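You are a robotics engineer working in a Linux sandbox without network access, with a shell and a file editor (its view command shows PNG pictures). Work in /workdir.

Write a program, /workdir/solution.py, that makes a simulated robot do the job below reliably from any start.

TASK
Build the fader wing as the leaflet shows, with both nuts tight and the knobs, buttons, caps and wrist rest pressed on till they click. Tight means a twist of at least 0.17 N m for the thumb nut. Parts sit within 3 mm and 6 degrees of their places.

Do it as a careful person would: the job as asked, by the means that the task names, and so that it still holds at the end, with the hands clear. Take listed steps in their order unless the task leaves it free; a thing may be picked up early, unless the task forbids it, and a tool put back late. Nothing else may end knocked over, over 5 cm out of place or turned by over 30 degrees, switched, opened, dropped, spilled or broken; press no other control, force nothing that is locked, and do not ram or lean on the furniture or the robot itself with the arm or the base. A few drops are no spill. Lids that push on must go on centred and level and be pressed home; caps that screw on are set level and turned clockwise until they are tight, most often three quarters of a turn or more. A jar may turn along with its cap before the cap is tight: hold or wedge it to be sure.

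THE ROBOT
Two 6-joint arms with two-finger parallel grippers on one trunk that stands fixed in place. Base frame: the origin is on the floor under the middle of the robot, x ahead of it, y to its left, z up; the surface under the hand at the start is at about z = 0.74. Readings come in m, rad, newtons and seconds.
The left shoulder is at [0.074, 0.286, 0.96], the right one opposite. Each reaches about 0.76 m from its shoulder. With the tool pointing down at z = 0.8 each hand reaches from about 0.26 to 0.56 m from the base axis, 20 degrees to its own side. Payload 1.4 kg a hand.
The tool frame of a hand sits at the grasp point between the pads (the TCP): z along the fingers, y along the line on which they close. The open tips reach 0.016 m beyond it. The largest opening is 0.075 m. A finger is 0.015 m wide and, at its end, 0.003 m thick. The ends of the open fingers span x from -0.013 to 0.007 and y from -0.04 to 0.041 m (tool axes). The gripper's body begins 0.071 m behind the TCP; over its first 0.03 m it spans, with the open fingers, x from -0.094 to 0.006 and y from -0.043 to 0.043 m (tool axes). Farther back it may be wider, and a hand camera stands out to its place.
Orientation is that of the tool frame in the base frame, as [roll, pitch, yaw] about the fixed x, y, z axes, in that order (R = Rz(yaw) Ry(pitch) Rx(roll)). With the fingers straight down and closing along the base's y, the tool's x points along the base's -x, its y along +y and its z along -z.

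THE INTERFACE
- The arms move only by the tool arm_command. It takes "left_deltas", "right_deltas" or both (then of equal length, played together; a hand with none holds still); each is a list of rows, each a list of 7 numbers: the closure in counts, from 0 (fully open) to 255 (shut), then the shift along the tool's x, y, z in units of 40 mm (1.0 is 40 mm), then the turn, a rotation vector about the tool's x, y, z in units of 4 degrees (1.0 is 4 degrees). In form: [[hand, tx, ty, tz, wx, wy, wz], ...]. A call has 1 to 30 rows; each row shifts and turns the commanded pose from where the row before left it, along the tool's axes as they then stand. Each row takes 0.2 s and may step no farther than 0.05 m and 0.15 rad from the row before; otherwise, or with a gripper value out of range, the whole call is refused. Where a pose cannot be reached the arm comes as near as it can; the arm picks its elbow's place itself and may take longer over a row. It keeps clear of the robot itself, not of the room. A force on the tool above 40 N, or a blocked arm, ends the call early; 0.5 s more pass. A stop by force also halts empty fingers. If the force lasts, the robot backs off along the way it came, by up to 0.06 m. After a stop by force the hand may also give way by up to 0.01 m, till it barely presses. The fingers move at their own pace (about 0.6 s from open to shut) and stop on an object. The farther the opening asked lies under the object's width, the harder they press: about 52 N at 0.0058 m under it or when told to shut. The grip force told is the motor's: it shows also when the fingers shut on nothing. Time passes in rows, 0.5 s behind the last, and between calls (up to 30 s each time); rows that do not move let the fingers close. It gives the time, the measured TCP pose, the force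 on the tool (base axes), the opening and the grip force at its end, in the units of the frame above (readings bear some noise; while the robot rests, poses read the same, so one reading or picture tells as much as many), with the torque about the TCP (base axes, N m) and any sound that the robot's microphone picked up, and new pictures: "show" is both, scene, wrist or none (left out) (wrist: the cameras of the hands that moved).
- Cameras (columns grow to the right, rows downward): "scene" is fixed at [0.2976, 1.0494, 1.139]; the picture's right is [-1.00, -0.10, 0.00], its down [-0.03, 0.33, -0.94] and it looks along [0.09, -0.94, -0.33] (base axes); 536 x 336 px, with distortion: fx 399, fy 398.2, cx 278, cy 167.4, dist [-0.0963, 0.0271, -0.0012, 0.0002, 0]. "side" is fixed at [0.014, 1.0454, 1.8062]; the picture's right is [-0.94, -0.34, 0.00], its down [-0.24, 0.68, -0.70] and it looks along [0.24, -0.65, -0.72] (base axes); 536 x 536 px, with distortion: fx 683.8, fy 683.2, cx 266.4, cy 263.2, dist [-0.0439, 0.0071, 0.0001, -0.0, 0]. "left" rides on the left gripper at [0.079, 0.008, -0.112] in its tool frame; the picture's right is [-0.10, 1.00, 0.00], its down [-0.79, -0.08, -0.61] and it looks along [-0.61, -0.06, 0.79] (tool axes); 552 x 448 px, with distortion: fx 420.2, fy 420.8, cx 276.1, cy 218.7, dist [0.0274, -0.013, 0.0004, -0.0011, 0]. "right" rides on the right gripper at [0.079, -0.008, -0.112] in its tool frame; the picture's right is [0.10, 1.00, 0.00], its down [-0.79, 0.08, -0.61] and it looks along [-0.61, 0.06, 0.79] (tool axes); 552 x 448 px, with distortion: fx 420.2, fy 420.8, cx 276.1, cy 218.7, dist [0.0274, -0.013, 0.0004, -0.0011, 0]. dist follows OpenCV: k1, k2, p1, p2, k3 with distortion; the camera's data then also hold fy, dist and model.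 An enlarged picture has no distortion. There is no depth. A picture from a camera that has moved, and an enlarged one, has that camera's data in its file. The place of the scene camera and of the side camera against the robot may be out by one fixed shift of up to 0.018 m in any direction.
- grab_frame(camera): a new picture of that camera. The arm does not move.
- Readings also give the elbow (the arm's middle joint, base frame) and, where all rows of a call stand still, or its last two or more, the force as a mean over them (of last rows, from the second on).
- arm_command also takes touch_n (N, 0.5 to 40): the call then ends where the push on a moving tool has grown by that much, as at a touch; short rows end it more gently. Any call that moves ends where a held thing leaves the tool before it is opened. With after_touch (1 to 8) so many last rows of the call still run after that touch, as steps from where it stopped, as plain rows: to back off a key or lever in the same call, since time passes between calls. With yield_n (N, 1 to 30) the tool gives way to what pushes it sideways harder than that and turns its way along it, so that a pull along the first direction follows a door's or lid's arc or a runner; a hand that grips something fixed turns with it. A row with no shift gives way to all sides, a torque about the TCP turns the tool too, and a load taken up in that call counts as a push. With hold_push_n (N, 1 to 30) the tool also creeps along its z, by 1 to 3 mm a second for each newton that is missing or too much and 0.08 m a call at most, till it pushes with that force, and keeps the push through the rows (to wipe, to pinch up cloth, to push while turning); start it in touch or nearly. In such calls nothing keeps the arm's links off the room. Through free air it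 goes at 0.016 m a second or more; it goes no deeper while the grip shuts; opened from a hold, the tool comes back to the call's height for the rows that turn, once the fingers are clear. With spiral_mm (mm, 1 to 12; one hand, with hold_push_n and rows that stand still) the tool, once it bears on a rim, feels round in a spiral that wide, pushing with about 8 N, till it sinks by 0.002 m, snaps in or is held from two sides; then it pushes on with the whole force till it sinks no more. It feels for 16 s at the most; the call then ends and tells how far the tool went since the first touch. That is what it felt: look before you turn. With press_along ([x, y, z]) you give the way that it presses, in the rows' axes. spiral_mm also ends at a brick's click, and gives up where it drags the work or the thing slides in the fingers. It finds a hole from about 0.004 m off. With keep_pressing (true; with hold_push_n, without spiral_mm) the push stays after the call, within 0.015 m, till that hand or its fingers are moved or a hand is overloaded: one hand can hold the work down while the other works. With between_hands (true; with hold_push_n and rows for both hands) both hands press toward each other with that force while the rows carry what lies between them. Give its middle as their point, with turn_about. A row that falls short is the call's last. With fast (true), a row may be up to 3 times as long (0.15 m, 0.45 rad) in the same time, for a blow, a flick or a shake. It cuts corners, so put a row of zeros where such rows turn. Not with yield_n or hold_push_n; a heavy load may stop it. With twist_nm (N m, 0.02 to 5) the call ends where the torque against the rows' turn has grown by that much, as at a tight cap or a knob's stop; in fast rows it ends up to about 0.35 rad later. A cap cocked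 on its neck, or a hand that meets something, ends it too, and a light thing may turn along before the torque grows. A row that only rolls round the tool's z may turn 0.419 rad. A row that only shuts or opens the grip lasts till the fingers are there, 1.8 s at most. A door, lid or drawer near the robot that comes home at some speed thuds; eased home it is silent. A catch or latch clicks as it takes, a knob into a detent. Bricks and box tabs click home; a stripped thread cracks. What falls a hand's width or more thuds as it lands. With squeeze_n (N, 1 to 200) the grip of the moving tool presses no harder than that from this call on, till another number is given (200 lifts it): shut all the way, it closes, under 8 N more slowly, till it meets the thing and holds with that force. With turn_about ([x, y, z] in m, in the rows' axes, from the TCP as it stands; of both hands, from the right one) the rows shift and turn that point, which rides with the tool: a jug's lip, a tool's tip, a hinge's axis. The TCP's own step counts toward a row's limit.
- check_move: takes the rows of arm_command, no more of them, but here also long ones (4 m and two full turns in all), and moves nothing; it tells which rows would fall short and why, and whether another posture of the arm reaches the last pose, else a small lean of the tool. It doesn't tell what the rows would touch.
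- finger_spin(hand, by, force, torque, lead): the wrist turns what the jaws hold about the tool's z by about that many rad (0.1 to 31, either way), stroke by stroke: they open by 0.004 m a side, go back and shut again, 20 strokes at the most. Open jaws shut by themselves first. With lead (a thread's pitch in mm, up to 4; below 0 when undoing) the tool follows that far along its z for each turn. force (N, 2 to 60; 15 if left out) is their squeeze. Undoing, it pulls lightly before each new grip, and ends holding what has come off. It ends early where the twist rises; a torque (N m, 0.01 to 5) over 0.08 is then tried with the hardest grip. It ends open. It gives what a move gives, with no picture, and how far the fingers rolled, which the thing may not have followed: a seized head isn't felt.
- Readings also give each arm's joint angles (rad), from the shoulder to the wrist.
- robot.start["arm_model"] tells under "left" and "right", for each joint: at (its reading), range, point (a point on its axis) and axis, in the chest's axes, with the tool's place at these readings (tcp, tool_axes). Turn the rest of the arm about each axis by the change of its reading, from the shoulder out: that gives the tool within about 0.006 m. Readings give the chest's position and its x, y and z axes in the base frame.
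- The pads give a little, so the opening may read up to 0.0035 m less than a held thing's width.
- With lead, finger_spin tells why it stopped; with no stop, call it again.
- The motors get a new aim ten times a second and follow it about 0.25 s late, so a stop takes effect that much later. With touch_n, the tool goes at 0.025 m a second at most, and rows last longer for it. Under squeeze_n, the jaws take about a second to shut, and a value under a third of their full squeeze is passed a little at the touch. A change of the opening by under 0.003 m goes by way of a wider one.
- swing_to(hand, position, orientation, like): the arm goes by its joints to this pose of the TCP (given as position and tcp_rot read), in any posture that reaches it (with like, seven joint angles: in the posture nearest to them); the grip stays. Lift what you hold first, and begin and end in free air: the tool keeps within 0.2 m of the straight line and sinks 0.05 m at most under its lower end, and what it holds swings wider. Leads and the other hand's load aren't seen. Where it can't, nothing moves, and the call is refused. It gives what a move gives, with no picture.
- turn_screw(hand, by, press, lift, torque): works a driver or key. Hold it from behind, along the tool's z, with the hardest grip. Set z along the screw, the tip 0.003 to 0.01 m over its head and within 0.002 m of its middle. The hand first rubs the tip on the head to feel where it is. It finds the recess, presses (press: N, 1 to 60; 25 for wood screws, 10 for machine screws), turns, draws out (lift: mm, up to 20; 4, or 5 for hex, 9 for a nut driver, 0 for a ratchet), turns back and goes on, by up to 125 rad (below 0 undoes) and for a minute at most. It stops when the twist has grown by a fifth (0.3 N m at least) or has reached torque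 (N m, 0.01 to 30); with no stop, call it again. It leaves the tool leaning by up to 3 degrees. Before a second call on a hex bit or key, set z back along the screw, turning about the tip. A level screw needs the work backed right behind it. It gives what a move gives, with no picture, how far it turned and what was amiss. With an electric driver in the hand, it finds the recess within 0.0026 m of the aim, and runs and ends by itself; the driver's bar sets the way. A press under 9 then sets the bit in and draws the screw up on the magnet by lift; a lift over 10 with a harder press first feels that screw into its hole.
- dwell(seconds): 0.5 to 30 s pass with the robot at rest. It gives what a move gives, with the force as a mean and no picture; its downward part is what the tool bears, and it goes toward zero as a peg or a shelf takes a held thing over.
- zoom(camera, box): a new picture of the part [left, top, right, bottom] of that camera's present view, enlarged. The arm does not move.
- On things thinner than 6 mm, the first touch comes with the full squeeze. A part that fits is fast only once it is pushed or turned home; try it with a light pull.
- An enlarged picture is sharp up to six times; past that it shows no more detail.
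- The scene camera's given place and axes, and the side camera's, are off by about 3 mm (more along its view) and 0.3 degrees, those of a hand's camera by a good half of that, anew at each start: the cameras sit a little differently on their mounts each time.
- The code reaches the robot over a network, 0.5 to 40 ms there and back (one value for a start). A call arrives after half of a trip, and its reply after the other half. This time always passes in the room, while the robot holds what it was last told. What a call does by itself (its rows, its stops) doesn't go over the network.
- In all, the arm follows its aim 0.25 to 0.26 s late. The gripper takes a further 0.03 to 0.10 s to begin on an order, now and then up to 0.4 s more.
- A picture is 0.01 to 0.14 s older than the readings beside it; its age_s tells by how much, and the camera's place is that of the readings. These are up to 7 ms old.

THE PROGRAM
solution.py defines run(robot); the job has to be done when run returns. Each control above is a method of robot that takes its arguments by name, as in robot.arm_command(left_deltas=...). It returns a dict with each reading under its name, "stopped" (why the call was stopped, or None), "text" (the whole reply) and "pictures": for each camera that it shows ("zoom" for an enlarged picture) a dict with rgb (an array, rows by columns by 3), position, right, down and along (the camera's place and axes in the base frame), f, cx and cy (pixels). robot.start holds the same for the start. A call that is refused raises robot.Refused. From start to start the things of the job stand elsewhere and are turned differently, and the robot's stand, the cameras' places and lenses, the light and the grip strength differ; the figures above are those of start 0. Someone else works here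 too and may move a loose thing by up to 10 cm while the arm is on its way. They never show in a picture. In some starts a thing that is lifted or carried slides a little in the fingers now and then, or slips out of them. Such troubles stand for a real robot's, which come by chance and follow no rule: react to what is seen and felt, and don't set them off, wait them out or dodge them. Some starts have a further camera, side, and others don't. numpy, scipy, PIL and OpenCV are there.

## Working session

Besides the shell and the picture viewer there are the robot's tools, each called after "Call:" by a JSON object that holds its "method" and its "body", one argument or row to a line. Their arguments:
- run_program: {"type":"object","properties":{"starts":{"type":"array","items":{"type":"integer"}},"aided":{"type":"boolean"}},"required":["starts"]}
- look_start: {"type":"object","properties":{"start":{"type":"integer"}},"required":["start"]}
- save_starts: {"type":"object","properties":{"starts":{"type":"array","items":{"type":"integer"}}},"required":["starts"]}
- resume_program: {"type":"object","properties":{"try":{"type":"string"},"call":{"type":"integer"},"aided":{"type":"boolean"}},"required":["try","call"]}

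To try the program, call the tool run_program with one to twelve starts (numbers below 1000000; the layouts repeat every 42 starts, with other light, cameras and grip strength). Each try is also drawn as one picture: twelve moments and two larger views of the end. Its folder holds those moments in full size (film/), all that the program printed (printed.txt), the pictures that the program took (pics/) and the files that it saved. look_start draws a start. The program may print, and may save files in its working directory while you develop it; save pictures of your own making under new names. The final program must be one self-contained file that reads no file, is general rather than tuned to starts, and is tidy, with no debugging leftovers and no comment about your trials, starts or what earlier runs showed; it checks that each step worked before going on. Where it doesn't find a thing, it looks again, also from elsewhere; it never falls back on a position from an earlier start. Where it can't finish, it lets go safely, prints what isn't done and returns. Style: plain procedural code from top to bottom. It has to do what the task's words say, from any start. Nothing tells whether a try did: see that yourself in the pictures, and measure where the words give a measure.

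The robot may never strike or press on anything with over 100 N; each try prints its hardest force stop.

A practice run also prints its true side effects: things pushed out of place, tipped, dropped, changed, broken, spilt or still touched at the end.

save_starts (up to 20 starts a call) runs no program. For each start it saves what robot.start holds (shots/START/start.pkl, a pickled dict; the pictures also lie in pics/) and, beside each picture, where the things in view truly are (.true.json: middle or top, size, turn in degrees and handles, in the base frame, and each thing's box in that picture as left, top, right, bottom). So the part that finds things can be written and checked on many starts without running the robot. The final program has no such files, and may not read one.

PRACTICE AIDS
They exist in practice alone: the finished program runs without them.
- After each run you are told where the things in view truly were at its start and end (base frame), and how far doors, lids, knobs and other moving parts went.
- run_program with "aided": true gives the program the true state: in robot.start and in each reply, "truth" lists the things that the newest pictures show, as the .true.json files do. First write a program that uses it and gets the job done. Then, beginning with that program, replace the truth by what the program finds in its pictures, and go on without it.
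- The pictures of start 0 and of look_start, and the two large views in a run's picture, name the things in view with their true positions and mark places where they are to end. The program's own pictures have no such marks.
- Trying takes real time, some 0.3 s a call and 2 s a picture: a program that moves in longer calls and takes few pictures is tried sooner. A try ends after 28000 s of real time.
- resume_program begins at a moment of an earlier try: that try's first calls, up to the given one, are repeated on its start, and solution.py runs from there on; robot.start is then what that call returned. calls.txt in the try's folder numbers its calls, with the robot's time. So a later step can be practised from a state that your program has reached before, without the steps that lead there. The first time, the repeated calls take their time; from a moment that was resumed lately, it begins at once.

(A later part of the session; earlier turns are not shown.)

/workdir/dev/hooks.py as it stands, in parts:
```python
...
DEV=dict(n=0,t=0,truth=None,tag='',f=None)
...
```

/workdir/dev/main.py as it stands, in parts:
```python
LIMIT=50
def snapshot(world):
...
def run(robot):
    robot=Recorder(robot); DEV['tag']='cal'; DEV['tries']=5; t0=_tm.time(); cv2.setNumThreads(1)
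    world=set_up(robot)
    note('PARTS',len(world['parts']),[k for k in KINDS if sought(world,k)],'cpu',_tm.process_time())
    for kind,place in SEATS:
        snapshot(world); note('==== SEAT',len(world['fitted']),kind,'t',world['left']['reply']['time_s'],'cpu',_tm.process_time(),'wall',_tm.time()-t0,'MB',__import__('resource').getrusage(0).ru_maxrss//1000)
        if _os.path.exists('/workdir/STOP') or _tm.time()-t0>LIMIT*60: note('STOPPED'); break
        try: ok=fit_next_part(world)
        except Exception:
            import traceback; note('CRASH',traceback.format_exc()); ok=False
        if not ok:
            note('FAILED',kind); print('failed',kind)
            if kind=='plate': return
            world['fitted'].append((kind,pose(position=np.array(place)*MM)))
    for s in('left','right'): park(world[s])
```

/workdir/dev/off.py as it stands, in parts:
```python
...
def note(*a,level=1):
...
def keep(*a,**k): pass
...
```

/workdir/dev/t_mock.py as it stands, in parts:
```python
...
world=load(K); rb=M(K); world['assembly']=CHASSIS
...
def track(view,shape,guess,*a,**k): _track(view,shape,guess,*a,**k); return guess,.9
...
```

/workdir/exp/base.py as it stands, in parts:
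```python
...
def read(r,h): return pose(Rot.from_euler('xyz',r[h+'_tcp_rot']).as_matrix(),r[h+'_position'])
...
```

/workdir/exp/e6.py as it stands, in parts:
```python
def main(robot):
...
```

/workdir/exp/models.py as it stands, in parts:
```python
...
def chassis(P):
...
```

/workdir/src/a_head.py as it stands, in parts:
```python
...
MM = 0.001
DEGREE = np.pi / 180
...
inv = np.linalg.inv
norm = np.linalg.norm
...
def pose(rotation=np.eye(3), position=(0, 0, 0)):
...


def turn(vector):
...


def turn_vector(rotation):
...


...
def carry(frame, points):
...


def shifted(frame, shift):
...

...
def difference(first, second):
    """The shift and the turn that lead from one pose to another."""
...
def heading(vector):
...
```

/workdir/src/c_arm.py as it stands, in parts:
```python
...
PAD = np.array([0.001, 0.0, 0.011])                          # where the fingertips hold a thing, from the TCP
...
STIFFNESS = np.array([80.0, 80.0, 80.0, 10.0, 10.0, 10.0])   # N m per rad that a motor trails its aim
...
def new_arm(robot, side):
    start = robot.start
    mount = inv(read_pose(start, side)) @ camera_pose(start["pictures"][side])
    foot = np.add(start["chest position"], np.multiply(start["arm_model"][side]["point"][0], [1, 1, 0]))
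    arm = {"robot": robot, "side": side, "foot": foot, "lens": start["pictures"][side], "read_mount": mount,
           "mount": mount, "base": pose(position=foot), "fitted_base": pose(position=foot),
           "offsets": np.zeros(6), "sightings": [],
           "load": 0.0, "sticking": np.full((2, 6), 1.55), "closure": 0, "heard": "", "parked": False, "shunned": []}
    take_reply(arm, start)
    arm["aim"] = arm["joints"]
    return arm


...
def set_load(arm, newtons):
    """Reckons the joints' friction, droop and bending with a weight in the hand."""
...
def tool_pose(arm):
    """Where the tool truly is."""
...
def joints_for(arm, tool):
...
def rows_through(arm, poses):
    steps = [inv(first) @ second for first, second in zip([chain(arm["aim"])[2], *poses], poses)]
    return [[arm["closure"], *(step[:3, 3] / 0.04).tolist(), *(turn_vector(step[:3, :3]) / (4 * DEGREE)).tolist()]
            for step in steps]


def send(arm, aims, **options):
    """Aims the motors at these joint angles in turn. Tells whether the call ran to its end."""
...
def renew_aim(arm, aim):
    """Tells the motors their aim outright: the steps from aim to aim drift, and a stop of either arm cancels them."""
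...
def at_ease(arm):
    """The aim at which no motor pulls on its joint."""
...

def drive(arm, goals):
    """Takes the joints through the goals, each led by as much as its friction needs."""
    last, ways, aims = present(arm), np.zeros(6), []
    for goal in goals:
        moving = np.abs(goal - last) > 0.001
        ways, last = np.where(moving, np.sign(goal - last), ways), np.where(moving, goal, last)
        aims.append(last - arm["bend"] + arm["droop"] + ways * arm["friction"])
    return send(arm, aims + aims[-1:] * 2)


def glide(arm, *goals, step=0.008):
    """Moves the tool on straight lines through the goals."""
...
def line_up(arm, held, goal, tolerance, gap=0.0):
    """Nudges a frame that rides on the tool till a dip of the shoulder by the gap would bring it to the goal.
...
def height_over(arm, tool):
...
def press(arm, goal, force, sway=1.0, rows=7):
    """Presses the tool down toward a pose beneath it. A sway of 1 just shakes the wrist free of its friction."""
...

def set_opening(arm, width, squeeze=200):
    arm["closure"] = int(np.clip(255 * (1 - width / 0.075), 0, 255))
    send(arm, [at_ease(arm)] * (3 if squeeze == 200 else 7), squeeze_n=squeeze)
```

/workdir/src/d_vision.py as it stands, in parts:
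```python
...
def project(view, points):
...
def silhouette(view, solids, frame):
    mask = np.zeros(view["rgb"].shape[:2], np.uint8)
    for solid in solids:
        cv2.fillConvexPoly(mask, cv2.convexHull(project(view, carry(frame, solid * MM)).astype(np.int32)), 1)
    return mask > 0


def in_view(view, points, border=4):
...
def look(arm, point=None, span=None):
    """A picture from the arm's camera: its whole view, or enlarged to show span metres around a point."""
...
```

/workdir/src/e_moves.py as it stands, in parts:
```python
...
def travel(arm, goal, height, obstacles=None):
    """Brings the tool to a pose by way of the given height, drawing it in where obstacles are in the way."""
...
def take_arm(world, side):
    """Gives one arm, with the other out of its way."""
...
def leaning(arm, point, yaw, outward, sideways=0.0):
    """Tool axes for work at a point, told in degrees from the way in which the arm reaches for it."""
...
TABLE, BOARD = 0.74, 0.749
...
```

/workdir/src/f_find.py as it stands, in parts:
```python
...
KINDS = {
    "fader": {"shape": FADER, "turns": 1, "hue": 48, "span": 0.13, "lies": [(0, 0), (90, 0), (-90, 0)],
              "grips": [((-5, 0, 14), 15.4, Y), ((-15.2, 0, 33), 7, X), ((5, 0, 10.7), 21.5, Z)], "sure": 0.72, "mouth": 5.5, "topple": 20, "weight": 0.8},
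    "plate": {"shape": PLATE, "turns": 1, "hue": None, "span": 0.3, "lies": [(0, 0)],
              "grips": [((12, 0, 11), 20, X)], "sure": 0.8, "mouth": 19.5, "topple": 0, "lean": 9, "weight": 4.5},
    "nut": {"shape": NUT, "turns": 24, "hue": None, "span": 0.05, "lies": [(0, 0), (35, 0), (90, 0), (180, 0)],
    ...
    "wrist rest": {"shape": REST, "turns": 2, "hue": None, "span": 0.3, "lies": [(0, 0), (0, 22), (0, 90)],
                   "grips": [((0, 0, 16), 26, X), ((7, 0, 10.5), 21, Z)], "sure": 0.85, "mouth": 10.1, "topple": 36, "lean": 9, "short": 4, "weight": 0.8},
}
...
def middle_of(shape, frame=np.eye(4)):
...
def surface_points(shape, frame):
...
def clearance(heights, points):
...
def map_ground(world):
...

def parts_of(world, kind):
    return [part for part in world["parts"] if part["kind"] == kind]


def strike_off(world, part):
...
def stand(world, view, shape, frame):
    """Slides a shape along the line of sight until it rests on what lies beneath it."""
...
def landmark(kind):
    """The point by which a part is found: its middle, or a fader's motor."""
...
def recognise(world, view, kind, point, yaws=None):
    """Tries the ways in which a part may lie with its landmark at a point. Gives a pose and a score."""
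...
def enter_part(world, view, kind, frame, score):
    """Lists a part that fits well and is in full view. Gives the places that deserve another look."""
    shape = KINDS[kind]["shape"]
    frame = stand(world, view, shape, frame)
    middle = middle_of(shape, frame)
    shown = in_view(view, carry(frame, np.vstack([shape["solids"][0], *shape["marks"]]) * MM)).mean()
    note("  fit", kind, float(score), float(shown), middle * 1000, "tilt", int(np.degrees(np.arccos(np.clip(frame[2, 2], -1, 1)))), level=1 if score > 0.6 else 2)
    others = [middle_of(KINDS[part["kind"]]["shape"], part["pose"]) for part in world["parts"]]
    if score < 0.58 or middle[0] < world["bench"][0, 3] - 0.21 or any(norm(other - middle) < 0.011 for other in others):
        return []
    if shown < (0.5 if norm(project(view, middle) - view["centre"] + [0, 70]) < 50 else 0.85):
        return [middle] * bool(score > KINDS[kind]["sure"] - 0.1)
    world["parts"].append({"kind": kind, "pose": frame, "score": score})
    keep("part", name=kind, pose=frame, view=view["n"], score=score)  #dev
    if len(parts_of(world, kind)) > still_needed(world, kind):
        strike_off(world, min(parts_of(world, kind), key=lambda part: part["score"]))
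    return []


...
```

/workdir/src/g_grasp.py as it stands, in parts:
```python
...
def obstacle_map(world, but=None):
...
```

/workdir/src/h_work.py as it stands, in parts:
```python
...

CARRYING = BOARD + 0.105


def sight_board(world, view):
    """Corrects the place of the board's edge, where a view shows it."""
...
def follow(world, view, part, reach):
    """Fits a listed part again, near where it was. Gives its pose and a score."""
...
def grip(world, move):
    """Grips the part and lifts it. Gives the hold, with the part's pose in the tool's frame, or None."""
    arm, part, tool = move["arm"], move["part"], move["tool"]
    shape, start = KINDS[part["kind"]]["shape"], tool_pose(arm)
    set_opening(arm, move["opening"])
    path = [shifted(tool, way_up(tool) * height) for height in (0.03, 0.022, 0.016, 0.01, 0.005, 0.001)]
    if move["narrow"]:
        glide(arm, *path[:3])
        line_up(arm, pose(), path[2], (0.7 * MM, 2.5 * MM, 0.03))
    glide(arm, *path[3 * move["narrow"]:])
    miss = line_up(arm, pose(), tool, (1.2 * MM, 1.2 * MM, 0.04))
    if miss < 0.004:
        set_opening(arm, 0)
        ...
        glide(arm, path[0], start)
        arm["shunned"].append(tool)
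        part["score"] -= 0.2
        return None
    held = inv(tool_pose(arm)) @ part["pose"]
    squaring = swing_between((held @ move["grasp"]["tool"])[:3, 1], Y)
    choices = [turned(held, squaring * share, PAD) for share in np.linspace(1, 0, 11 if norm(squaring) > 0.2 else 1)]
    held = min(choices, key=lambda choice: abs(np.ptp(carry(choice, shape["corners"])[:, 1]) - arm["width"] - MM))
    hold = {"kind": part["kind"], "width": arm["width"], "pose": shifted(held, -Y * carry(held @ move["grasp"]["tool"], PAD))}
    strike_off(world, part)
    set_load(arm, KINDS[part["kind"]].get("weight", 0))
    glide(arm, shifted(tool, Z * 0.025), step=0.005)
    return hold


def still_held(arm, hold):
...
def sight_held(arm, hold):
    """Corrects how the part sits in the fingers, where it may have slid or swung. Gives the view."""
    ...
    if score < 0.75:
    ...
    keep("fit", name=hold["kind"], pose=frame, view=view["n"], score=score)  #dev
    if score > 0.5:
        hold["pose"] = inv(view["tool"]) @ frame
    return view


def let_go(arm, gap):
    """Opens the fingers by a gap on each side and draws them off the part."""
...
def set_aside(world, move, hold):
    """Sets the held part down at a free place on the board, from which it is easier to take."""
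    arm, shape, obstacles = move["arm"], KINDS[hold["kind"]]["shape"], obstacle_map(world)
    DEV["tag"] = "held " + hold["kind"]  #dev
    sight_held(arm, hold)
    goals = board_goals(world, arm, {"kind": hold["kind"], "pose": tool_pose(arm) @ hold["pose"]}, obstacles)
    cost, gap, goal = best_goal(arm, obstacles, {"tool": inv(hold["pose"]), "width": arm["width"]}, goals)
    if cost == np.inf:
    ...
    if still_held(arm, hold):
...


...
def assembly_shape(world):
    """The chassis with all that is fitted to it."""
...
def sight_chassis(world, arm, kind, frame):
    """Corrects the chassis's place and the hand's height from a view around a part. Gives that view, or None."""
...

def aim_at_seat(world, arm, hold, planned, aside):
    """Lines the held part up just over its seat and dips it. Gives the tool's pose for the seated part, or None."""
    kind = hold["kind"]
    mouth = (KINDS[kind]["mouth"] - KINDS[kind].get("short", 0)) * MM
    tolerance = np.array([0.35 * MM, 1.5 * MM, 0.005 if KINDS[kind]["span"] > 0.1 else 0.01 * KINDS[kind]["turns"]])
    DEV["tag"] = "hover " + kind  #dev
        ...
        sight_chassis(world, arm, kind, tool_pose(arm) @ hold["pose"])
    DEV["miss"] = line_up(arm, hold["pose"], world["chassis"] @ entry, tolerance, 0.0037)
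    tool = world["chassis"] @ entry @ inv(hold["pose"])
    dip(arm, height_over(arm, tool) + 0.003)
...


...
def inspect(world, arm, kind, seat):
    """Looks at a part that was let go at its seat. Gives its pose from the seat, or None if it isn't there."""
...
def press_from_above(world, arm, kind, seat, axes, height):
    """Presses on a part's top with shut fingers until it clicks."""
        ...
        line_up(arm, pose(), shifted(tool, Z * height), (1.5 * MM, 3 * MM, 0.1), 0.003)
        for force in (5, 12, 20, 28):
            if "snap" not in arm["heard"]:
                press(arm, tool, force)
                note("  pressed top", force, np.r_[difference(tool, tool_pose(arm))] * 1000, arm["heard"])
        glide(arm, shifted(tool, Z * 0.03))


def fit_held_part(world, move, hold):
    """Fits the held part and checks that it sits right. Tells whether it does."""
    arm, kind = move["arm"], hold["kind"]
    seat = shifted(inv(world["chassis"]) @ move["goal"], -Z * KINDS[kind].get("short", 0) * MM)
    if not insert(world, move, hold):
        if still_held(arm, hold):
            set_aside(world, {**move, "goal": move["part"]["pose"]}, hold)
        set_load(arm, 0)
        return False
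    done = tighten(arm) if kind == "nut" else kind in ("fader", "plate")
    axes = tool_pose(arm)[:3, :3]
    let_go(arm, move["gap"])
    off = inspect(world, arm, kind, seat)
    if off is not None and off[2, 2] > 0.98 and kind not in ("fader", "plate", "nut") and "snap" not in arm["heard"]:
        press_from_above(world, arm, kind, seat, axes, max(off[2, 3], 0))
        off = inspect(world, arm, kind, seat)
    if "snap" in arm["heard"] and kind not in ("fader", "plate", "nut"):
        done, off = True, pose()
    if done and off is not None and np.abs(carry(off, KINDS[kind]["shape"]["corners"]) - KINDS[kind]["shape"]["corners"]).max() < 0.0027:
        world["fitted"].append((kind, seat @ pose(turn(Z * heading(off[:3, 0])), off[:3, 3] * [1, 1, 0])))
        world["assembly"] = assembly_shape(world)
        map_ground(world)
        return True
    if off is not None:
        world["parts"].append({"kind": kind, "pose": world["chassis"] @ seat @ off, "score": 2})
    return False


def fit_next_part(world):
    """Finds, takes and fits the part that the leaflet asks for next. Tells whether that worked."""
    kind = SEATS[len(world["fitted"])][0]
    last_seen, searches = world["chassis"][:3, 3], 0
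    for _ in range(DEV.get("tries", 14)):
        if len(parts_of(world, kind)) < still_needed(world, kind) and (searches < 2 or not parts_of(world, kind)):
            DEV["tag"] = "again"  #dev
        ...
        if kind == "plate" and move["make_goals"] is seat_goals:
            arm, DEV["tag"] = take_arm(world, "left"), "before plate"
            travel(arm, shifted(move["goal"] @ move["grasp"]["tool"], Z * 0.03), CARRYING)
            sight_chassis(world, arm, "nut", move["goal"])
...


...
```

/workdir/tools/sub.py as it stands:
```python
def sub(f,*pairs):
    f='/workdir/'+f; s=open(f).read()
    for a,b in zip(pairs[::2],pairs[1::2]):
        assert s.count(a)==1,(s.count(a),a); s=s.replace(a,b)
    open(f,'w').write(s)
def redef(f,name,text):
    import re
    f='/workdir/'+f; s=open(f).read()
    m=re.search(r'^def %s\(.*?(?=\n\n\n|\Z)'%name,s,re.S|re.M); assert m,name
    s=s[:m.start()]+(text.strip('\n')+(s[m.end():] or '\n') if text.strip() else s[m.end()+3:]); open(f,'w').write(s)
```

```bash
cd /workdir
cat > /tmp/e.py <<'E'
exec(open('/workdir/tools/sub.py').read())
sub('src/d_vision.py','''        cv2.fillConvexPoly(mask, cv2.convexHull(project(view, carry(frame, solid * MM)).astype(np.int32)), 1)''',
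'''        corners = np.clip(project(view, carry(frame, solid * MM)), -3e4, 3e4)
        cv2.fillConvexPoly(mask, cv2.convexHull(corners.astype(np.int32)), 1)''')
sub('src/c_arm.py','def drive(arm, goals):','def drive(arm, goals, **options):','return send(arm, aims + aims[-1:] * 2)','return send(arm, aims + aims[-1:] * 2, **options)',
'''"offsets": np.zeros(6), "sightings": [],
           "load": 0.0, "sticking"''','''"offsets": np.zeros(6), "sightings": [], "pad_middle": 0.0, "load": 0.0,
           "sticking"''',
'''def set_opening(arm, width, squeeze=200):
    arm["closure"] = int(np.clip(255 * (1 - width / 0.075), 0, 255))
    send(arm, [at_ease(arm)] * (3 if squeeze == 200 else 7), squeeze_n=squeeze)
''','''def feel_round(arm):
    """Lets the tool seek an opening beneath it, in a spiral."""
    send(arm, [arm["aim"]] * 4, hold_push_n=5, spiral_mm=7, press_along=(-tool_pose(arm)[2, :3]).tolist())
    renew_aim(arm, at_ease(arm))


def set_opening(arm, width):
    arm["closure"] = int(np.clip(255 * (1 - width / 0.075), 0, 255))
    send(arm, [at_ease(arm)] * 3, squeeze_n=200)
''',
'''    return [[arm["closure"], *(step[:3, 3] / 0.04).tolist(), *(turn_vector(step[:3, :3]) / (4 * DEGREE)).tolist()]
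            for step in steps]''','''    return [[arm["closure"], *np.r_[step[:3, 3] / 0.04, turn_vector(step[:3, :3]) / (4 * DEGREE)].round(9).tolist()]
            for step in steps]''')
sub('src/f_find.py','"mouth": 10.1,','"mouth": 12.3,',
'''    if score < 0.58 or middle[0] <''','''    least = KINDS[kind]["sure"] if on_chassis(world, middle) else 0.58
    if score < least or middle[0] <''',
'''def parts_of(world, kind):''','''def on_chassis(world, point):
    return (np.abs(carry(inv(world["chassis"]), point)[:2]) < [0.125, 0.119]).all()


def parts_of(world, kind):''')
H='src/h_work.py'
redef(H,'locate','''
def relocate(world, view, part, reach):
    """Fits a listed part again, as it lay or else in any other way. Gives its pose and a score."""
    kind = part["kind"]
    frame, score = follow(world, view, part, reach)
    if KINDS[kind]["span"] < 0.1 or kind == "wrist rest" or (kind == "fader" and score < 0.72):
        yaws = heading(frame[:3, 1]) + np.radians([90, -90]) if kind == "wrist rest" else None
        other = recognise(world, view, kind, carry(frame if score > 0.5 else part["pose"], landmark(kind)), yaws)
        frame, score = other if other[1] > score + 0.05 else (frame, score)
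    note("locate", kind, float(score), np.r_[difference(part["pose"], frame)] * 1000, "tilt", int(np.degrees(np.arccos(np.clip(frame[2, 2], -1, 1)))))
    keep("fit", name=kind, pose=frame, view=view["n"], score=score)  #dev
    return frame, score


def locate_on_chassis(world, arm, part):
    """Looks at a part that lies loose on the chassis. Tells if it is there."""
    place = inv(world["chassis"]) @ part["pose"]
    view = sight_chassis(world, arm, part["kind"], part["pose"]) or look(arm)
    part["pose"] = world["chassis"] @ place
    part["pose"], score = max((track(view, KINDS[part["kind"]]["shape"], guess, 0.002, (0.003,) * 3 + (0.1,) * 3, 800)
                               for guess in (part["pose"], relocate(world, view, part, 0.01)[0])), key=lambda fit: fit[1])
    note("on chassis", float(score), np.r_[difference(world["chassis"] @ place, part["pose"])] * 1000)
    keep("fit", name=part["kind"], pose=part["pose"], view=view["n"], score=score)  #dev
    return score > 0.55


def locate(world, arm, part):
    """Looks at a part from just above it and corrects the map around it and the hand's height. Tells if it is there."""
    shape, span = (KINDS[part["kind"]][key] for key in ("shape", "span"))
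    if on_chassis(world, middle_of(shape, part["pose"])):
        return locate_on_chassis(world, arm, part)
    for reach in (0.013, 0.035):
        view = look(arm, middle_of(shape, part["pose"]), span + 2 * reach)
        sight_board(world, view)
        frame, score = relocate(world, view, part, reach)
        if score > max(0.74 - 0.06 * world["misses"], 0.52):
            break
    else:
        world["misses"] += 1
        return False
    sag = -Z * np.clip(clearance(world["ground"], surface_points(shape, frame)), -0.004, 0.004)
    note("  sag", sag[2] * 1000)
    arm["base"], view["camera"], part["pose"] = (shifted(each, sag) for each in (arm["base"], view["camera"], frame))
    sight_board(world, view)
    for other in world["parts"]:
        shape = KINDS[other["kind"]]["shape"]
        near = norm((other["pose"] - part["pose"])[:3, 3]) < span + 0.05
        if other is not part and near and in_view(view, carry(other["pose"], shape["corners"])).mean() > 0.6:
            frame, score = follow(world, view, other, 0.006)
            frame = stand(world, view, shape, frame)
            if score > 0.75 and norm(middle_of(shape, frame) - middle_of(shape, other["pose"])) < 0.008:
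                other["pose"] = frame
    return True
''')
sub(H,'''    arm, part, tool = move["arm"], move["part"], move["tool"]
    shape, start = KINDS[part["kind"]]["shape"], tool_pose(arm)
''','''    arm, part = move["arm"], move["part"]
    shape, start = KINDS[part["kind"]]["shape"], tool_pose(arm)
    tool = move["tool"] @ pose(position=-Y * arm["pad_middle"])
''','''    hold = {"kind": part["kind"], "width": arm["width"], "pose": shifted(held, -Y * carry(held @ move["grasp"]["tool"], PAD))}
    strike_off(world, part)
    set_load(arm, KINDS[part["kind"]].get("weight", 0))
    glide(arm, shifted(tool, Z * 0.025), step=0.005)
    return hold
''','''    point = carry(move["grasp"]["tool"], PAD)
    hold = {"kind": part["kind"], "width": arm["width"], "point": point,
            "pose": shifted(held, Y * (arm["pad_middle"] - carry(held, point)))}
    strike_off(world, part)
    set_load(arm, KINDS[part["kind"]].get("weight", 0))
    glide(arm, shifted(tool, Z * 0.025), step=0.005)
    if still_held(arm, hold) and height_over(arm, tool) > 0.01:
        return hold
    note("not lifted", arm["width"] * 1000, height_over(arm, tool) * 1000)
    let_go(arm, 0.004)
    return None
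''','''    if score > 0.5:
        hold["pose"] = inv(view["tool"]) @ frame
''','''    if score > 0.5:
        hold["pose"] = inv(view["tool"]) @ frame
    if score > 0.75:
        arm["pad_middle"] += 0.4 * (np.clip(carry(hold["pose"], hold["point"])[1], -0.003, 0.003) - arm["pad_middle"])
''','''    DEV["tag"] = "held " + hold["kind"]  #dev
    sight_held(arm, hold)
''','''    DEV["tag"] = "held " + hold["kind"]  #dev
    if still_held(arm, hold):
        sight_held(arm, hold)
''','''    mouth = (KINDS[kind]["mouth"] - KINDS[kind].get("short", 0)) * MM
    tolerance =''','''    mouth = entry_height(kind)
    tolerance =''','''    DEV["miss"] = line_up(arm, hold["pose"], world["chassis"] @ entry, tolerance, 0.0037)
''','''    line_up(arm, hold["pose"], world["chassis"] @ entry, tolerance, 0.0037)
''','''def aim_at_seat(''','''def entry_height(kind):
    """How far the hand goes down with a part after it has met what guides it."""
    return (KINDS[kind]["mouth"] - KINDS[kind].get("short", 0)) * MM


def aim_at_seat(''')
redef(H,'tighten','''
def wiggle(arm, tool, height):
    """Sways the held part ever wider under a light push till it has sunk to a height over its seat. Tells if it has."""
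    for sway in (1.8, 2.5, 3.2):
        if "snap" not in arm["heard"]:
            press(arm, tool, 2, sway, 15)
        note("  wiggled", np.r_[difference(tool, tool_pose(arm))] * 1000, arm["heard"])
        if height_over(arm, tool) < height or "snap" in arm["heard"]:
            return True
    return False


def press_home(arm, tool):
    """Presses ever harder until there is a click."""
    for force in (6, 13, 20, 28):
        if "snap" not in arm["heard"]:
            press(arm, tool, force)
            note("  pressed", force, np.r_[difference(tool, tool_pose(arm))] * 1000, arm["heard"])


def insert(world, move, hold):
    """Carries the held part to its seat and works it in. Tells whether it went in."""
    arm, kind, planned = move["arm"], hold["kind"], inv(world["chassis"]) @ move["goal"]
    mouth = entry_height(kind)
    hover, entered = Z * max(mouth + 0.014, 0.032), mouth - 0.0032
    above_seat = shifted(move["goal"] @ inv(hold["pose"]), hover)
    if not any(still_held(arm, hold) and travel(arm, above_seat, CARRYING + 0.015, obstacle_map(world)) for _ in range(2)):
        return False
    arm["heard"] = ""
    for attempt, aside in enumerate((0, 0, 0.8, 0.8, 0.8)):
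        tool = aim_at_seat(world, arm, hold, planned, turn(Z * 2.1 * attempt) @ X * aside * MM)
        if tool is None:
            return False
        note("dipped", attempt, np.r_[difference(tool, tool_pose(arm))] * 1000)
        if not wiggle(arm, tool, entered) and (attempt or kind == "plate"):
            feel_round(arm)
            note("  felt", np.r_[difference(tool, tool_pose(arm))] * 1000, arm["heard"])
        if "snap" in arm["heard"]:
            return True
        if height_over(arm, tool) < entered:
            if height_over(arm, tool) > 0.003:
                glide(arm, tool, step=0.003)
            if kind in LAID_ON:
                wiggle(arm, tool, 0.0012)
            else:
                press_home(arm, tool)
            return True
        glide(arm, shifted(tool, Z * mouth), shifted(tool, hover))
    return False


def round_nut(arm, point, yaw):
    """The upright tool with a point between its pads, turned by yaw from the way in which the arm reaches there."""
    axes = leaning(arm, point, yaw / DEGREE, 0)
    return pose(axes, point - axes @ (PAD - 0.0015 * X))


def stroke(arm, point, last, **options):
    """Turns the hand about a point between its pads, as far as a yaw."""
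    first = heading(turn(-Z * heading(point - arm["foot"])) @ -tool_pose(arm)[:3, 0])
    yaws = [first, *np.linspace(first, last, int(abs(last - first) / 0.135) + 2)]
    drive(arm, [joints_for(arm, round_nut(arm, point, yaw)) for yaw in yaws], **options)
    note("  stroke", np.r_[difference(round_nut(arm, point, last), tool_pose(arm))] * 1000, arm["width"] * 1000, level=1 if last < 0 else 2)


def bears_twist(arm):
    """Twists the gripped nut with the wrist's motor, again while it gives. Tells whether it comes to bear that."""
    for _ in range(15):
        send(arm, [at_ease(arm) + [0, 0, 0, 0, 0, 0.052]] * 3)
        twist = (STIFFNESS * (arm["aim"] - arm["joints"] - 1.3 * arm["friction"]))[5]
        note("  twist", float(twist), arm["joints"][5], arm["reply"]["left_moment"][2], arm["width"] * 1000, arm["heard"])
        if not 0.09 < twist < NUT_TWIST:
            break
    return twist >= NUT_TWIST and arm["width"] > 0.017


def tighten(arm, seat):
    """Screws the held nut down its stud, stroke by stroke. Tells whether it got tight."""
    stroke(arm, seat + 0.0175 * Z, -1.85)
    for _ in range(24):
        set_opening(arm, 0.045)
        stroke(arm, seat + 0.0125 * Z, 1.85)
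        renew_aim(arm, arm["aim"])
        line_up(arm, pose(), round_nut(arm, seat + 0.0125 * Z, 1.85), (1.5 * MM, 2.5 * MM, 1))
        set_opening(arm, 0)
        if bears_twist(arm):
            return True
        stroke(arm, seat + 0.011 * Z, -1.85, squeeze_n=18, twist_nm=0.12)
    return False
''')
sub(H,'''CARRYING = BOARD + 0.105
''','''CARRYING = BOARD + 0.105
LAID_ON = ("fader", "plate", "nut")     # the parts that don't click
NUT_TWIST = 0.29                        # N m, well over the 0.17 asked for, as the joints' friction blurs it
''','''        for force in (5, 12, 20, 28):
            if "snap" not in arm["heard"]:
                press(arm, tool, force)
                note("  pressed top", force, np.r_[difference(tool, tool_pose(arm))] * 1000, arm["heard"])
''','''        note("from above")
        press_home(arm, tool)
''')
redef(H,'fit_held_part','''
def fit_held_part(world, move, hold):
    """Fits the held part and checks that it sits right. Tells whether it does."""
    arm, kind = move["arm"], hold["kind"]
    seat = shifted(inv(world["chassis"]) @ move["goal"], -Z * KINDS[kind].get("short", 0) * MM)
    if not insert(world, move, hold):
        set_aside(world, {**move, "goal": move["part"]["pose"]}, hold)
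        return False
    fast = tighten(arm, carry(world["chassis"], seat[:3, 3])) if kind == "nut" else kind in LAID_ON
    axes = tool_pose(arm)[:3, :3]
    let_go(arm, move["gap"])
    off = inspect(world, arm, kind, seat)
    if kind not in LAID_ON and "snap" not in arm["heard"] and off is not None and off[2, 2] > 0.98:
        press_from_above(world, arm, kind, seat, axes, max(off[2, 3], 0))
        off = inspect(world, arm, kind, seat)
    if kind not in LAID_ON and "snap" in arm["heard"]:
        fast, off = True, pose()
    if off is None:
        return False
    corners = KINDS[kind]["shape"]["corners"]
    note("  off", np.abs(carry(off, corners) - corners).max(0) * 1000, fast)
    if not fast or np.abs(carry(off, corners) - corners).max() > 0.0027:
        world["parts"].append({"kind": kind, "pose": world["chassis"] @ seat @ off, "score": 2})
        return False
    world["fitted"].append((kind, seat @ pose(turn(Z * heading(off[:3, 0])), off[:3, 3] * [1, 1, 0])))
    world["assembly"] = assembly_shape(world)
    map_ground(world)
    return True
''')
sub(H,'''    last_seen, searches = world["chassis"][:3, 3], 0
    for _ in range(DEV.get("tries", 14)):
''','''    last_seen, searches, world["misses"] = world["chassis"][:3, 3], 0, 0
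    for _ in range(TRIES):
''','''            arm, DEV["tag"] = take_arm(world, "left"), "before plate"
''','''            arm = take_arm(world, "left")
''','''NUT_TWIST =''','''TRIES = 25                              # searches and moves for one part
NUT_TWIST =''')
sub('dev/main.py',"DEV['tries']=5; ","",'LIMIT=50','LIMIT=55; TRIES=8')
E
python3 /tmp/e.py && tools/build.sh dev/main.py && cat dev/t_mock.py | head -60 && time python3 dev/t_mock.py 0 2>&1 | tail -5
```

```text
1776 solution.py
import sys; K=int(sys.argv[1]); sys.argv=sys.argv[:1]
exec(open('/workdir/dev/t_plan.py').read())
src=open('/workdir/tools/dry.py').read().split('os.makedirs')[0]; exec(src)
class M(R):
    def arm_command(s,**k):
        r=R.arm_command(s,**k); r['stopped']=None; r['text']=''
        for h in('left','right'):
            if h+'_deltas' in k: r[h+'_gripper_width']=max(.075*(1-k[h+'_deltas'][-1][0]/255),.014)
        return r
    def finger_spin(s,**k): return {**s.r,'stopped':'x','text':'spin'}
world=load(K); rb=M(K); world['assembly']=CHASSIS
for s in('left','right'): world[s]['robot']=rb
FRICTION=FRICTION*0+1e-5
_set_load=set_load
def set_load(arm,n): _set_load(arm,0); arm['friction']=FRICTION; arm['droop']*=0
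_track,_slide,_refit=track,slide,refit
def track(view,shape,guess,*a,**k): _track(view,shape,guess,*a,**k); return guess,.9
def slide(view,shape,guesses,reach): _slide(view,shape,guesses[:3],reach); return [guesses[len(guesses)//2]]
def refit(world,view,kind,guess,reach): _refit(world,view,kind,guess,reach); return guess,.9
_nudge=nudge
def nudge(arm,change): send(arm,[arm['aim']+change])
def survey(*a): pass
VERB=1; DEV['tries']=6
for kind,place in SEATS:
    print('====',kind)
    if not parts_of(world,kind) or not fit_next_part(world):
        print('FAILED'); world['fitted'].append((kind,pose(position=np.array(place)*MM)))
print(rb.calls,rb.rows,rb.pics)
  chassis 0.900 [0. 0. 0. 0. 0. 0.]
  inspect 0.900 [0. 0. 0. 0. 0. 0.]
  off [0. 0. 0.] False
FAILED
6548 53866 1464
real	3m31.713s
user	3m30.074s
sys	0m1.190s
```

Call:
{"method": "run_program", "body": {
  "starts": [0,1,3,4,7,9,10,14]
}}

```text
start 0: the program ran to its end; ended at 1413 s after 813 calls; force stops 0; side effects: none; picture: runs/022_start0/film.png
truly, at the start (base frame, m): fader wing chassis middle [0.39, 0.18, 0.775], turned -90.0 degrees; face plate middle [0.425, 0.45, 0.758], turned -90.0 degrees; motor fader middle [0.475, 0.005, 0.768], turned -88.0 degrees; motor fader middle [0.465, -0.279, 0.759], turned 71.0 degrees; motor fader middle [0.579, -0.201, 0.759], turned -175.0 degrees; motor fader middle [0.474, -0.147, 0.768], turned 93.0 degrees; wrist rest middle [0.238, 0.448, 0.759], turned 88.0 degrees; fader cap middle [0.203, -0.089, 0.747], turned 30.0 degrees; mute button middle [0.377, -0.288, 0.746], turned 91.0 degrees; green knob middle [0.542, 0.066, 0.758], turned 139.0 degrees; fader cap middle [0.486, -0.195, 0.756], turned -175.0 degrees; mute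 button middle [0.204, 0.151, 0.746], turned 92.0 degrees; red knob middle [0.199, -0.188, 0.749], turned 101.0 degrees; fader cap middle [0.375, -0.105, 0.756], turned -82.0 degrees; mute button middle [0.535, -0.057, 0.755], turned 6.0 degrees; blue knob middle [0.204, 0.043, 0.749], turned 126.0 degrees
truly, at the end (base frame, m): fader wing chassis middle [0.39, 0.18, 0.775], turned -90.0 degrees; face plate middle [0.404, 0.179, 0.794], turned -90.0 degrees; motor fader middle [0.36, 0.234, 0.778], turned -90.0 degrees; motor fader middle [0.356, 0.198, 0.781], turned -90.0 degrees; motor fader middle [0.36, 0.126, 0.778], turned -90.0 degrees; motor fader middle [0.36, 0.162, 0.778], turned -90.0 degrees; wrist rest middle [0.238, 0.448, 0.759], turned 88.0 degrees; fader cap middle [0.203, -0.089, 0.747], turned 30.0 degrees; mute button middle [0.377, -0.288, 0.746], turned 91.0 degrees; green knob middle [0.542, 0.066, 0.758], turned 139.0 degrees; fader cap middle [0.486, -0.195, 0.756], turned -175.0 degrees; mute button middle [0.204, 0.151, 0.746], turned 92.0 degrees; red knob middle [0.199, -0.188, 0.749], turned 101.0 degrees; fader cap middle [0.375, -0.105, 0.756], turned -82.0 degrees; mute button middle [0.535, -0.057, 0.755], turned 6.0 degrees; blue knob middle [0.204, 0.043, 0.749], turned 126.0 degrees
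failed plate

start 1: the program ran to its end; ended at 2979 s after 1754 calls; force stops 3, the hardest at 41 N; side effects: none; picture: runs/022_start1/film.png
truly, at the start (base frame, m): fader wing chassis middle [0.44, 0.18, 0.775], turned -90.0 degrees; face plate middle [0.474, 0.45, 0.758], turned -90.0 degrees; motor fader middle [0.525, 0.005, 0.768], turned -88.0 degrees; motor fader middle [0.525, -0.05, 0.768], turned -93.0 degrees; motor fader middle [0.525, -0.105, 0.768], turned -89.0 degrees; motor fader middle [0.59, -0.217, 0.768], turned 151.0 degrees; wrist rest middle [0.312, 0.431, 0.759], turned 95.0 degrees; fader cap middle [0.262, -0.122, 0.746], turned -59.0 degrees; mute button middle [0.61, -0.136, 0.75], turned 89.0 degrees; green knob middle [0.523, -0.286, 0.749], turned 104.0 degrees; fader cap middle [0.455, -0.155, 0.756], turned -164.0 degrees; mute button middle [0.4, -0.245, 0.746], turned -121.0 degrees; red knob middle [0.519, -0.207, 0.758], turned -109.0 degrees; fader cap middle [0.377, -0.153, 0.756], turned 86.0 degrees; mute button middle [0.262, -0.173, 0.746], turned -10.0 degrees; blue knob middle [0.614, -0.09, 0.749], turned 18.0 degrees
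truly, at the end (base frame, m): fader wing chassis middle [0.44, 0.18, 0.775], turned -90.0 degrees; face plate middle [0.454, 0.18, 0.791], turned -90.0 degrees; motor fader middle [0.409, 0.234, 0.778], turned -90.0 degrees; motor fader middle [0.41, 0.198, 0.778], turned -90.0 degrees; motor fader middle [0.41, 0.162, 0.778], turned -90.0 degrees; motor fader middle [0.41, 0.127, 0.778], turned -90.0 degrees; wrist rest middle [0.328, 0.181, 0.779], turned -90.0 degrees; fader cap middle [0.484, 0.181, 0.792], turned 0.0 degrees; mute button middle [0.503, 0.126, 0.792], turned -90.0 degrees; green knob middle [0.539, 0.162, 0.795], turned -141.0 degrees; fader cap middle [0.394, 0.162, 0.794], turned -91.0 degrees; mute button middle [0.503, 0.198, 0.792], turned -91.0 degrees; red knob middle [0.539, 0.234, 0.795], turned -33.0 degrees; fader cap middle [0.393, 0.234, 0.794], turned 90.0 degrees; mute button middle [0.503, 0.162, 0.792], turned -180.0 degrees; blue knob middle [0.539, 0.126, 0.795], turned 114.0 degrees
failed cap

start 3: the program ran to its end; ended at 3918 s after 2431 calls; force stops 2, the hardest at 44 N; side effects: none; picture: runs/022_start3/film.png
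truly, at the start (base frame, m): fader wing chassis middle [0.44, 0.23, 0.775], turned -90.0 degrees; face plate middle [0.475, 0.5, 0.758], turned -90.0 degrees; motor fader middle [0.525, 0.055, 0.768], turned -88.0 degrees; motor fader middle [0.525, 0.0, 0.768], turned -93.0 degrees; motor fader middle [0.555, -0.126, 0.768], turned -93.0 degrees; motor fader middle [0.527, -0.234, 0.759], turned 111.0 degrees; wrist rest middle [0.281, 0.405, 0.759], turned 95.0 degrees; fader cap middle [0.251, -0.125, 0.747], turned -150.0 degrees; mute button middle [0.269, 0.217, 0.75], turned 11.0 degrees; green knob middle [0.262, 0.166, 0.749], turned -57.0 degrees; fader cap middle [0.262, 0.015, 0.746], turned 132.0 degrees; mute button middle [0.246, 0.078, 0.746], turned -10.0 degrees; red knob middle [0.271, -0.077, 0.749], turned -72.0 degrees; fader cap middle [0.253, -0.017, 0.747], turned 164.0 degrees; mute button middle [0.36, -0.124, 0.755], turned 94.0 degrees; blue knob middle [0.456, -0.11, 0.758], turned -20.0 degrees
truly, at the end (base frame, m): fader wing chassis middle [0.4, 0.221, 0.775], turned -81.0 degrees; face plate middle [0.415, 0.224, 0.791], turned -81.0 degrees; motor fader middle [0.362, 0.27, 0.778], turned -81.0 degrees; motor fader middle [0.368, 0.234, 0.778], turned -81.0 degrees; motor fader middle [0.373, 0.199, 0.778], turned -81.0 degrees; motor fader middle [0.379, 0.163, 0.778], turned -81.0 degrees; wrist rest middle [0.253, 0.402, 0.755], turned 82.0 degrees; fader cap middle [0.352, 0.232, 0.794], turned -81.0 degrees; mute button middle [0.47, 0.177, 0.792], turned 9.0 degrees; green knob middle [0.5, 0.219, 0.795], turned -164.0 degrees; fader cap middle [0.359, 0.172, 0.792], turned 99.0 degrees; mute button middle [0.454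, 0.284, 0.792], turned -81.0 degrees; red knob middle [0.489, 0.29, 0.795], turned 148.0 degrees; fader cap middle [0.346, 0.268, 0.794], turned -82.0 degrees; mute button middle [0.459, 0.249, 0.793], turned -171.0 degrees; blue knob middle [0.506, 0.183, 0.795], turned 26.0 degrees
failed cap
failed cap

start 4: the program ran to its end; ended at 2657 s after 1531 calls; force stops 3, the hardest at 40 N; side effects: none; picture: runs/022_start4/film.png
truly, at the start (base frame, m): fader wing chassis middle [0.44, 0.18, 0.775], turned -90.0 degrees; face plate middle [0.475, 0.45, 0.758], turned -90.0 degrees; motor fader middle [0.525, 0.005, 0.768], turned -88.0 degrees; motor fader middle [0.525, -0.05, 0.768], turned -93.0 degrees; motor fader middle [0.525, -0.105, 0.768], turned -89.0 degrees; motor fader middle [0.4, -0.276, 0.759], turned 96.0 degrees; wrist rest middle [0.321, 0.45, 0.759], turned -90.0 degrees; fader cap middle [0.346, -0.157, 0.756], turned -11.0 degrees; mute button middle [0.638, -0.089, 0.746], turned -33.0 degrees; green knob middle [0.26, 0.321, 0.748], turned -103.0 degrees; fader cap middle [0.341, -0.194, 0.756], turned 70.0 degrees; mute button middle [0.248, -0.224, 0.746], turned 42.0 degrees; red knob middle [0.261, 0.105, 0.749], turned -65.0 degrees; fader cap middle [0.448, -0.235, 0.747], turned 106.0 degrees; mute button middle [0.387, -0.171, 0.755], turned -66.0 degrees; blue knob middle [0.25, -0.145, 0.749], turned 12.0 degrees
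truly, at the end (base frame, m): fader wing chassis middle [0.44, 0.18, 0.775], turned -90.0 degrees; face plate middle [0.454, 0.18, 0.791], turned -90.0 degrees; motor fader middle [0.41, 0.234, 0.778], turned -90.0 degrees; motor fader middle [0.41, 0.127, 0.778], turned -90.0 degrees; motor fader middle [0.409, 0.199, 0.778], turned -90.0 degrees; motor fader middle [0.41, 0.162, 0.778], turned -90.0 degrees; wrist rest middle [0.329, 0.18, 0.78], turned 90.0 degrees; fader cap middle [0.394, 0.234, 0.794], turned 90.0 degrees; mute button middle [0.502, 0.126, 0.792], turned 90.0 degrees; green knob middle [0.539, 0.162, 0.795], turned 32.0 degrees; fader cap middle [0.393, 0.199, 0.794], turned -90.0 degrees; mute button middle [0.503, 0.198, 0.792], turned -1.0 degrees; red knob middle [0.539, 0.234, 0.795], turned 25.0 degrees; fader cap middle [0.394, 0.127, 0.794], turned -90.0 degrees; mute button middle [0.503, 0.234, 0.792], turned 0.0 degrees; blue knob middle [0.538, 0.126, 0.795], turned 79.0 degrees

start 7: the program ran to its end; ended at 3192 s after 1707 calls; force stops 0; side effects: none; picture: runs/022_start7/film.png
truly, at the start (base frame, m): fader wing chassis middle [0.44, 0.28, 0.775], turned -90.0 degrees; face plate middle [0.474, 0.55, 0.758], turned -90.0 degrees; motor fader middle [0.525, 0.105, 0.768], turned -88.0 degrees; motor fader middle [0.525, 0.05, 0.768], turned -93.0 degrees; motor fader middle [0.525, -0.005, 0.768], turned -89.0 degrees; motor fader middle [0.323, -0.207, 0.759], turned -52.0 degrees; wrist rest middle [0.321, 0.55, 0.759], turned -90.0 degrees; fader cap middle [0.251, 0.083, 0.747], turned -103.0 degrees; mute button middle [0.245, 0.304, 0.746], turned 171.0 degrees; green knob middle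 [0.523, -0.188, 0.749], turned 16.0 degrees; fader cap middle [0.434, -0.146, 0.747], turned -107.0 degrees; mute button middle [0.481, -0.186, 0.746], turned 129.0 degrees; red knob middle [0.267, 0.24, 0.749], turned -139.0 degrees; fader cap middle [0.623, 0.051, 0.746], turned 113.0 degrees; mute button middle [0.272, 0.155, 0.752], turned 37.0 degrees; blue knob middle [0.441, -0.096, 0.758], turned 93.0 degrees
truly, at the end (base frame, m): fader wing chassis middle [0.439, 0.279, 0.775], turned -90.0 degrees; face plate middle [0.454, 0.278, 0.791], turned -90.0 degrees; motor fader middle [0.409, 0.333, 0.778], turned -90.0 degrees; motor fader middle [0.409, 0.297, 0.778], turned -90.0 degrees; motor fader middle [0.409, 0.261, 0.778], turned -90.0 degrees; motor fader middle [0.409, 0.225, 0.778], turned -90.0 degrees; wrist rest middle [0.32, 0.549, 0.759], turned -90.0 degrees; fader cap middle [0.251, 0.083, 0.747], turned -103.0 degrees; mute button middle [0.502, 0.333, 0.792], turned 180.0 degrees; green knob middle [0.523, -0.188, 0.749], turned 16.0 degrees; fader cap middle [0.434, -0.146, 0.747], turned -107.0 degrees; mute button middle [0.502, 0.297, 0.792], turned 0.0 degrees; red knob middle [0.267, 0.24, 0.749], turned -139.0 degrees; fader cap middle [0.623, 0.051, 0.746], turned 113.0 degrees; mute button middle [0.502, 0.261, 0.792], turned 0.0 degrees; blue knob middle [0.44, -0.097, 0.758], turned 93.0 degrees

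start 9: the program ran to its end; ended at 2724 s after 1339 calls; force stops 0; side effects: none; picture: runs/022_start9/film.png
truly, at the start (base frame, m): fader wing chassis middle [0.44, 0.23, 0.775], turned -90.0 degrees; face plate middle [0.474, 0.5, 0.758], turned -90.0 degrees; motor fader middle [0.525, 0.055, 0.768], turned -88.0 degrees; motor fader middle [0.525, 0.0, 0.768], turned -93.0 degrees; motor fader middle [0.525, -0.055, 0.768], turned -89.0 degrees; motor fader middle [0.525, -0.11, 0.768], turned -92.0 degrees; wrist rest middle [0.321, 0.5, 0.759], turned -90.0 degrees; fader cap middle [0.64, 0.005, 0.747], turned 20.0 degrees; mute button middle [0.249, -0.171, 0.746], turned 122.0 degrees; green knob middle [0.248, 0.145, 0.749], turned 43.0 degrees; fader cap middle [0.596, 0.154, 0.756], turned -174.0 degrees; mute button middle [0.428, -0.093, 0.755], turned -95.0 degrees; red knob middle [0.487, -0.23, 0.749], turned -167.0 degrees; fader cap middle [0.289, -0.236, 0.747], turned -42.0 degrees; mute button middle [0.331, -0.144, 0.755], turned -8.0 degrees; blue knob middle [0.267, -0.066, 0.749], turned -19.0 degrees
truly, at the end (base frame, m): fader wing chassis middle [0.44, 0.23, 0.775], turned -90.0 degrees; face plate middle [0.454, 0.231, 0.794], turned -90.0 degrees; motor fader middle [0.41, 0.284, 0.778], turned -90.0 degrees; motor fader middle [0.41, 0.248, 0.778], turned -90.0 degrees; motor fader middle [0.408, 0.176, 0.781], turned -90.0 degrees; motor fader middle [0.406, 0.212, 0.781], turned -90.0 degrees; wrist rest middle [0.321, 0.5, 0.759], turned -90.0 degrees; fader cap middle [0.64, 0.005, 0.747], turned 20.0 degrees; mute button middle [0.249, -0.171, 0.746], turned 122.0 degrees; green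 knob middle [0.248, 0.145, 0.749], turned 43.0 degrees; fader cap middle [0.596, 0.154, 0.756], turned -174.0 degrees; mute button middle [0.428, -0.093, 0.755], turned -95.0 degrees; red knob middle [0.487, -0.23, 0.749], turned -167.0 degrees; fader cap middle [0.289, -0.236, 0.747], turned -42.0 degrees; mute button middle [0.331, -0.144, 0.755], turned -8.0 degrees; blue knob middle [0.267, -0.066, 0.749], turned -19.0 degrees
failed plate

start 10: the program ran to its end; ended at 2807 s after 1547 calls; force stops 0; side effects: none; picture: runs/022_start10/film.png
truly, at the start (base frame, m): fader wing chassis middle [0.39, 0.18, 0.775], turned -90.0 degrees; face plate middle [0.424, 0.45, 0.758], turned -90.0 degrees; motor fader middle [0.475, 0.005, 0.768], turned -88.0 degrees; motor fader middle [0.475, -0.05, 0.768], turned -93.0 degrees; motor fader middle [0.475, -0.105, 0.768], turned -89.0 degrees; motor fader middle [0.546, -0.162, 0.768], turned -76.0 degrees; wrist rest middle [0.241, 0.463, 0.759], turned 104.0 degrees; fader cap middle [0.263, -0.2, 0.756], turned 163.0 degrees; mute button middle [0.216, 0.23, 0.746], turned 31.0 degrees; green knob middle [0.237, -0.155, 0.758], turned -18.0 degrees; fader cap middle [0.299, -0.255, 0.747], turned 143.0 degrees; mute button middle [0.435, -0.279, 0.746], turned -82.0 degrees; red knob middle [0.212, 0.039, 0.748], turned 90.0 degrees; fader cap middle [0.207, -0.031, 0.747], turned -2.0 degrees; mute button middle [0.526, -0.232, 0.748], turned 83.0 degrees; blue knob middle [0.335, -0.186, 0.758], turned 65.0 degrees
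truly, at the end (base frame, m): fader wing chassis middle [0.39, 0.18, 0.775], turned -90.0 degrees; face plate middle [0.405, 0.18, 0.791], turned -90.0 degrees; motor fader middle [0.36, 0.234, 0.778], turned -90.0 degrees; motor fader middle [0.36, 0.198, 0.778], turned -90.0 degrees; motor fader middle [0.36, 0.162, 0.778], turned -90.0 degrees; motor fader middle [0.36, 0.126, 0.778], turned -90.0 degrees; wrist rest middle [0.279, 0.18, 0.78], turned 90.0 degrees; fader cap middle [0.344, 0.234, 0.794], turned -91.0 degrees; mute button middle [0.453, 0.126, 0.792], turned 0.0 degrees; green knob middle [0.489, 0.162, 0.795], turned 53.0 degrees; fader cap middle [0.344, 0.198, 0.794], turned -90.0 degrees; mute button middle [0.453, 0.234, 0.792], turned 88.0 degrees; red knob middle [0.489, 0.234, 0.795], turned 141.0 degrees; fader cap middle [0.344, 0.162, 0.794], turned -91.0 degrees; mute button middle [0.453, 0.162, 0.792], turned 0.0 degrees; blue knob middle [0.489, 0.126, 0.795], turned 119.0 degrees

start 14: the program ran to its end; ended at 2906 s after 1692 calls; force stops 3, the hardest at 40 N; side effects: none; picture: runs/022_start14/film.png
truly, at the start (base frame, m): fader wing chassis middle [0.44, 0.18, 0.775], turned -90.0 degrees; face plate middle [0.474, 0.45, 0.758], turned -90.0 degrees; motor fader middle [0.525, 0.005, 0.768], turned -88.0 degrees; motor fader middle [0.525, -0.05, 0.768], turned -93.0 degrees; motor fader middle [0.525, -0.105, 0.768], turned -89.0 degrees; motor fader middle [0.525, -0.16, 0.768], turned -92.0 degrees; wrist rest middle [0.257, 0.522, 0.753], turned 91.0 degrees; fader cap middle [0.609, -0.081, 0.752], turned -108.0 degrees; mute button middle [0.255, 0.012, 0.746], turned 157.0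 degrees; green knob middle [0.405, -0.269, 0.749], turned -97.0 degrees; fader cap middle [0.425, -0.05, 0.756], turned -86.0 degrees; mute button middle [0.637, -0.132, 0.746], turned -107.0 degrees; red knob middle [0.244, 0.078, 0.749], turned -5.0 degrees; fader cap middle [0.426, -0.201, 0.756], turned 79.0 degrees; mute button middle [0.47, -0.245, 0.746], turned 55.0 degrees; blue knob middle [0.569, -0.278, 0.749], turned -82.0 degrees
truly, at the end (base frame, m): fader wing chassis middle [0.439, 0.18, 0.775], turned -90.0 degrees; face plate middle [0.454, 0.18, 0.791], turned -90.0 degrees; motor fader middle [0.409, 0.234, 0.778], turned -90.0 degrees; motor fader middle [0.409, 0.126, 0.778], turned -90.0 degrees; motor fader middle [0.409, 0.198, 0.778], turned -90.0 degrees; motor fader middle [0.409, 0.162, 0.778], turned -90.0 degrees; wrist rest middle [0.328, 0.18, 0.78], turned -90.0 degrees; fader cap middle [0.393, 0.126, 0.794], turned 90.0 degrees; mute button middle [0.502, 0.234, 0.792], turned -90.0 degrees; green knob middle [0.538, 0.162, 0.795], turned -9.0 degrees; fader cap middle [0.393, 0.198, 0.794], turned 90.0 degrees; mute button middle [0.502, 0.126, 0.792], turned 0.0 degrees; red knob middle [0.538, 0.234, 0.795], turned 74.0 degrees; fader cap middle [0.393, 0.234, 0.794], turned -90.0 degrees; mute button middle [0.502, 0.162, 0.792], turned -89.0 degrees; blue knob middle [0.538, 0.126, 0.795], turned -10.0 degrees
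```

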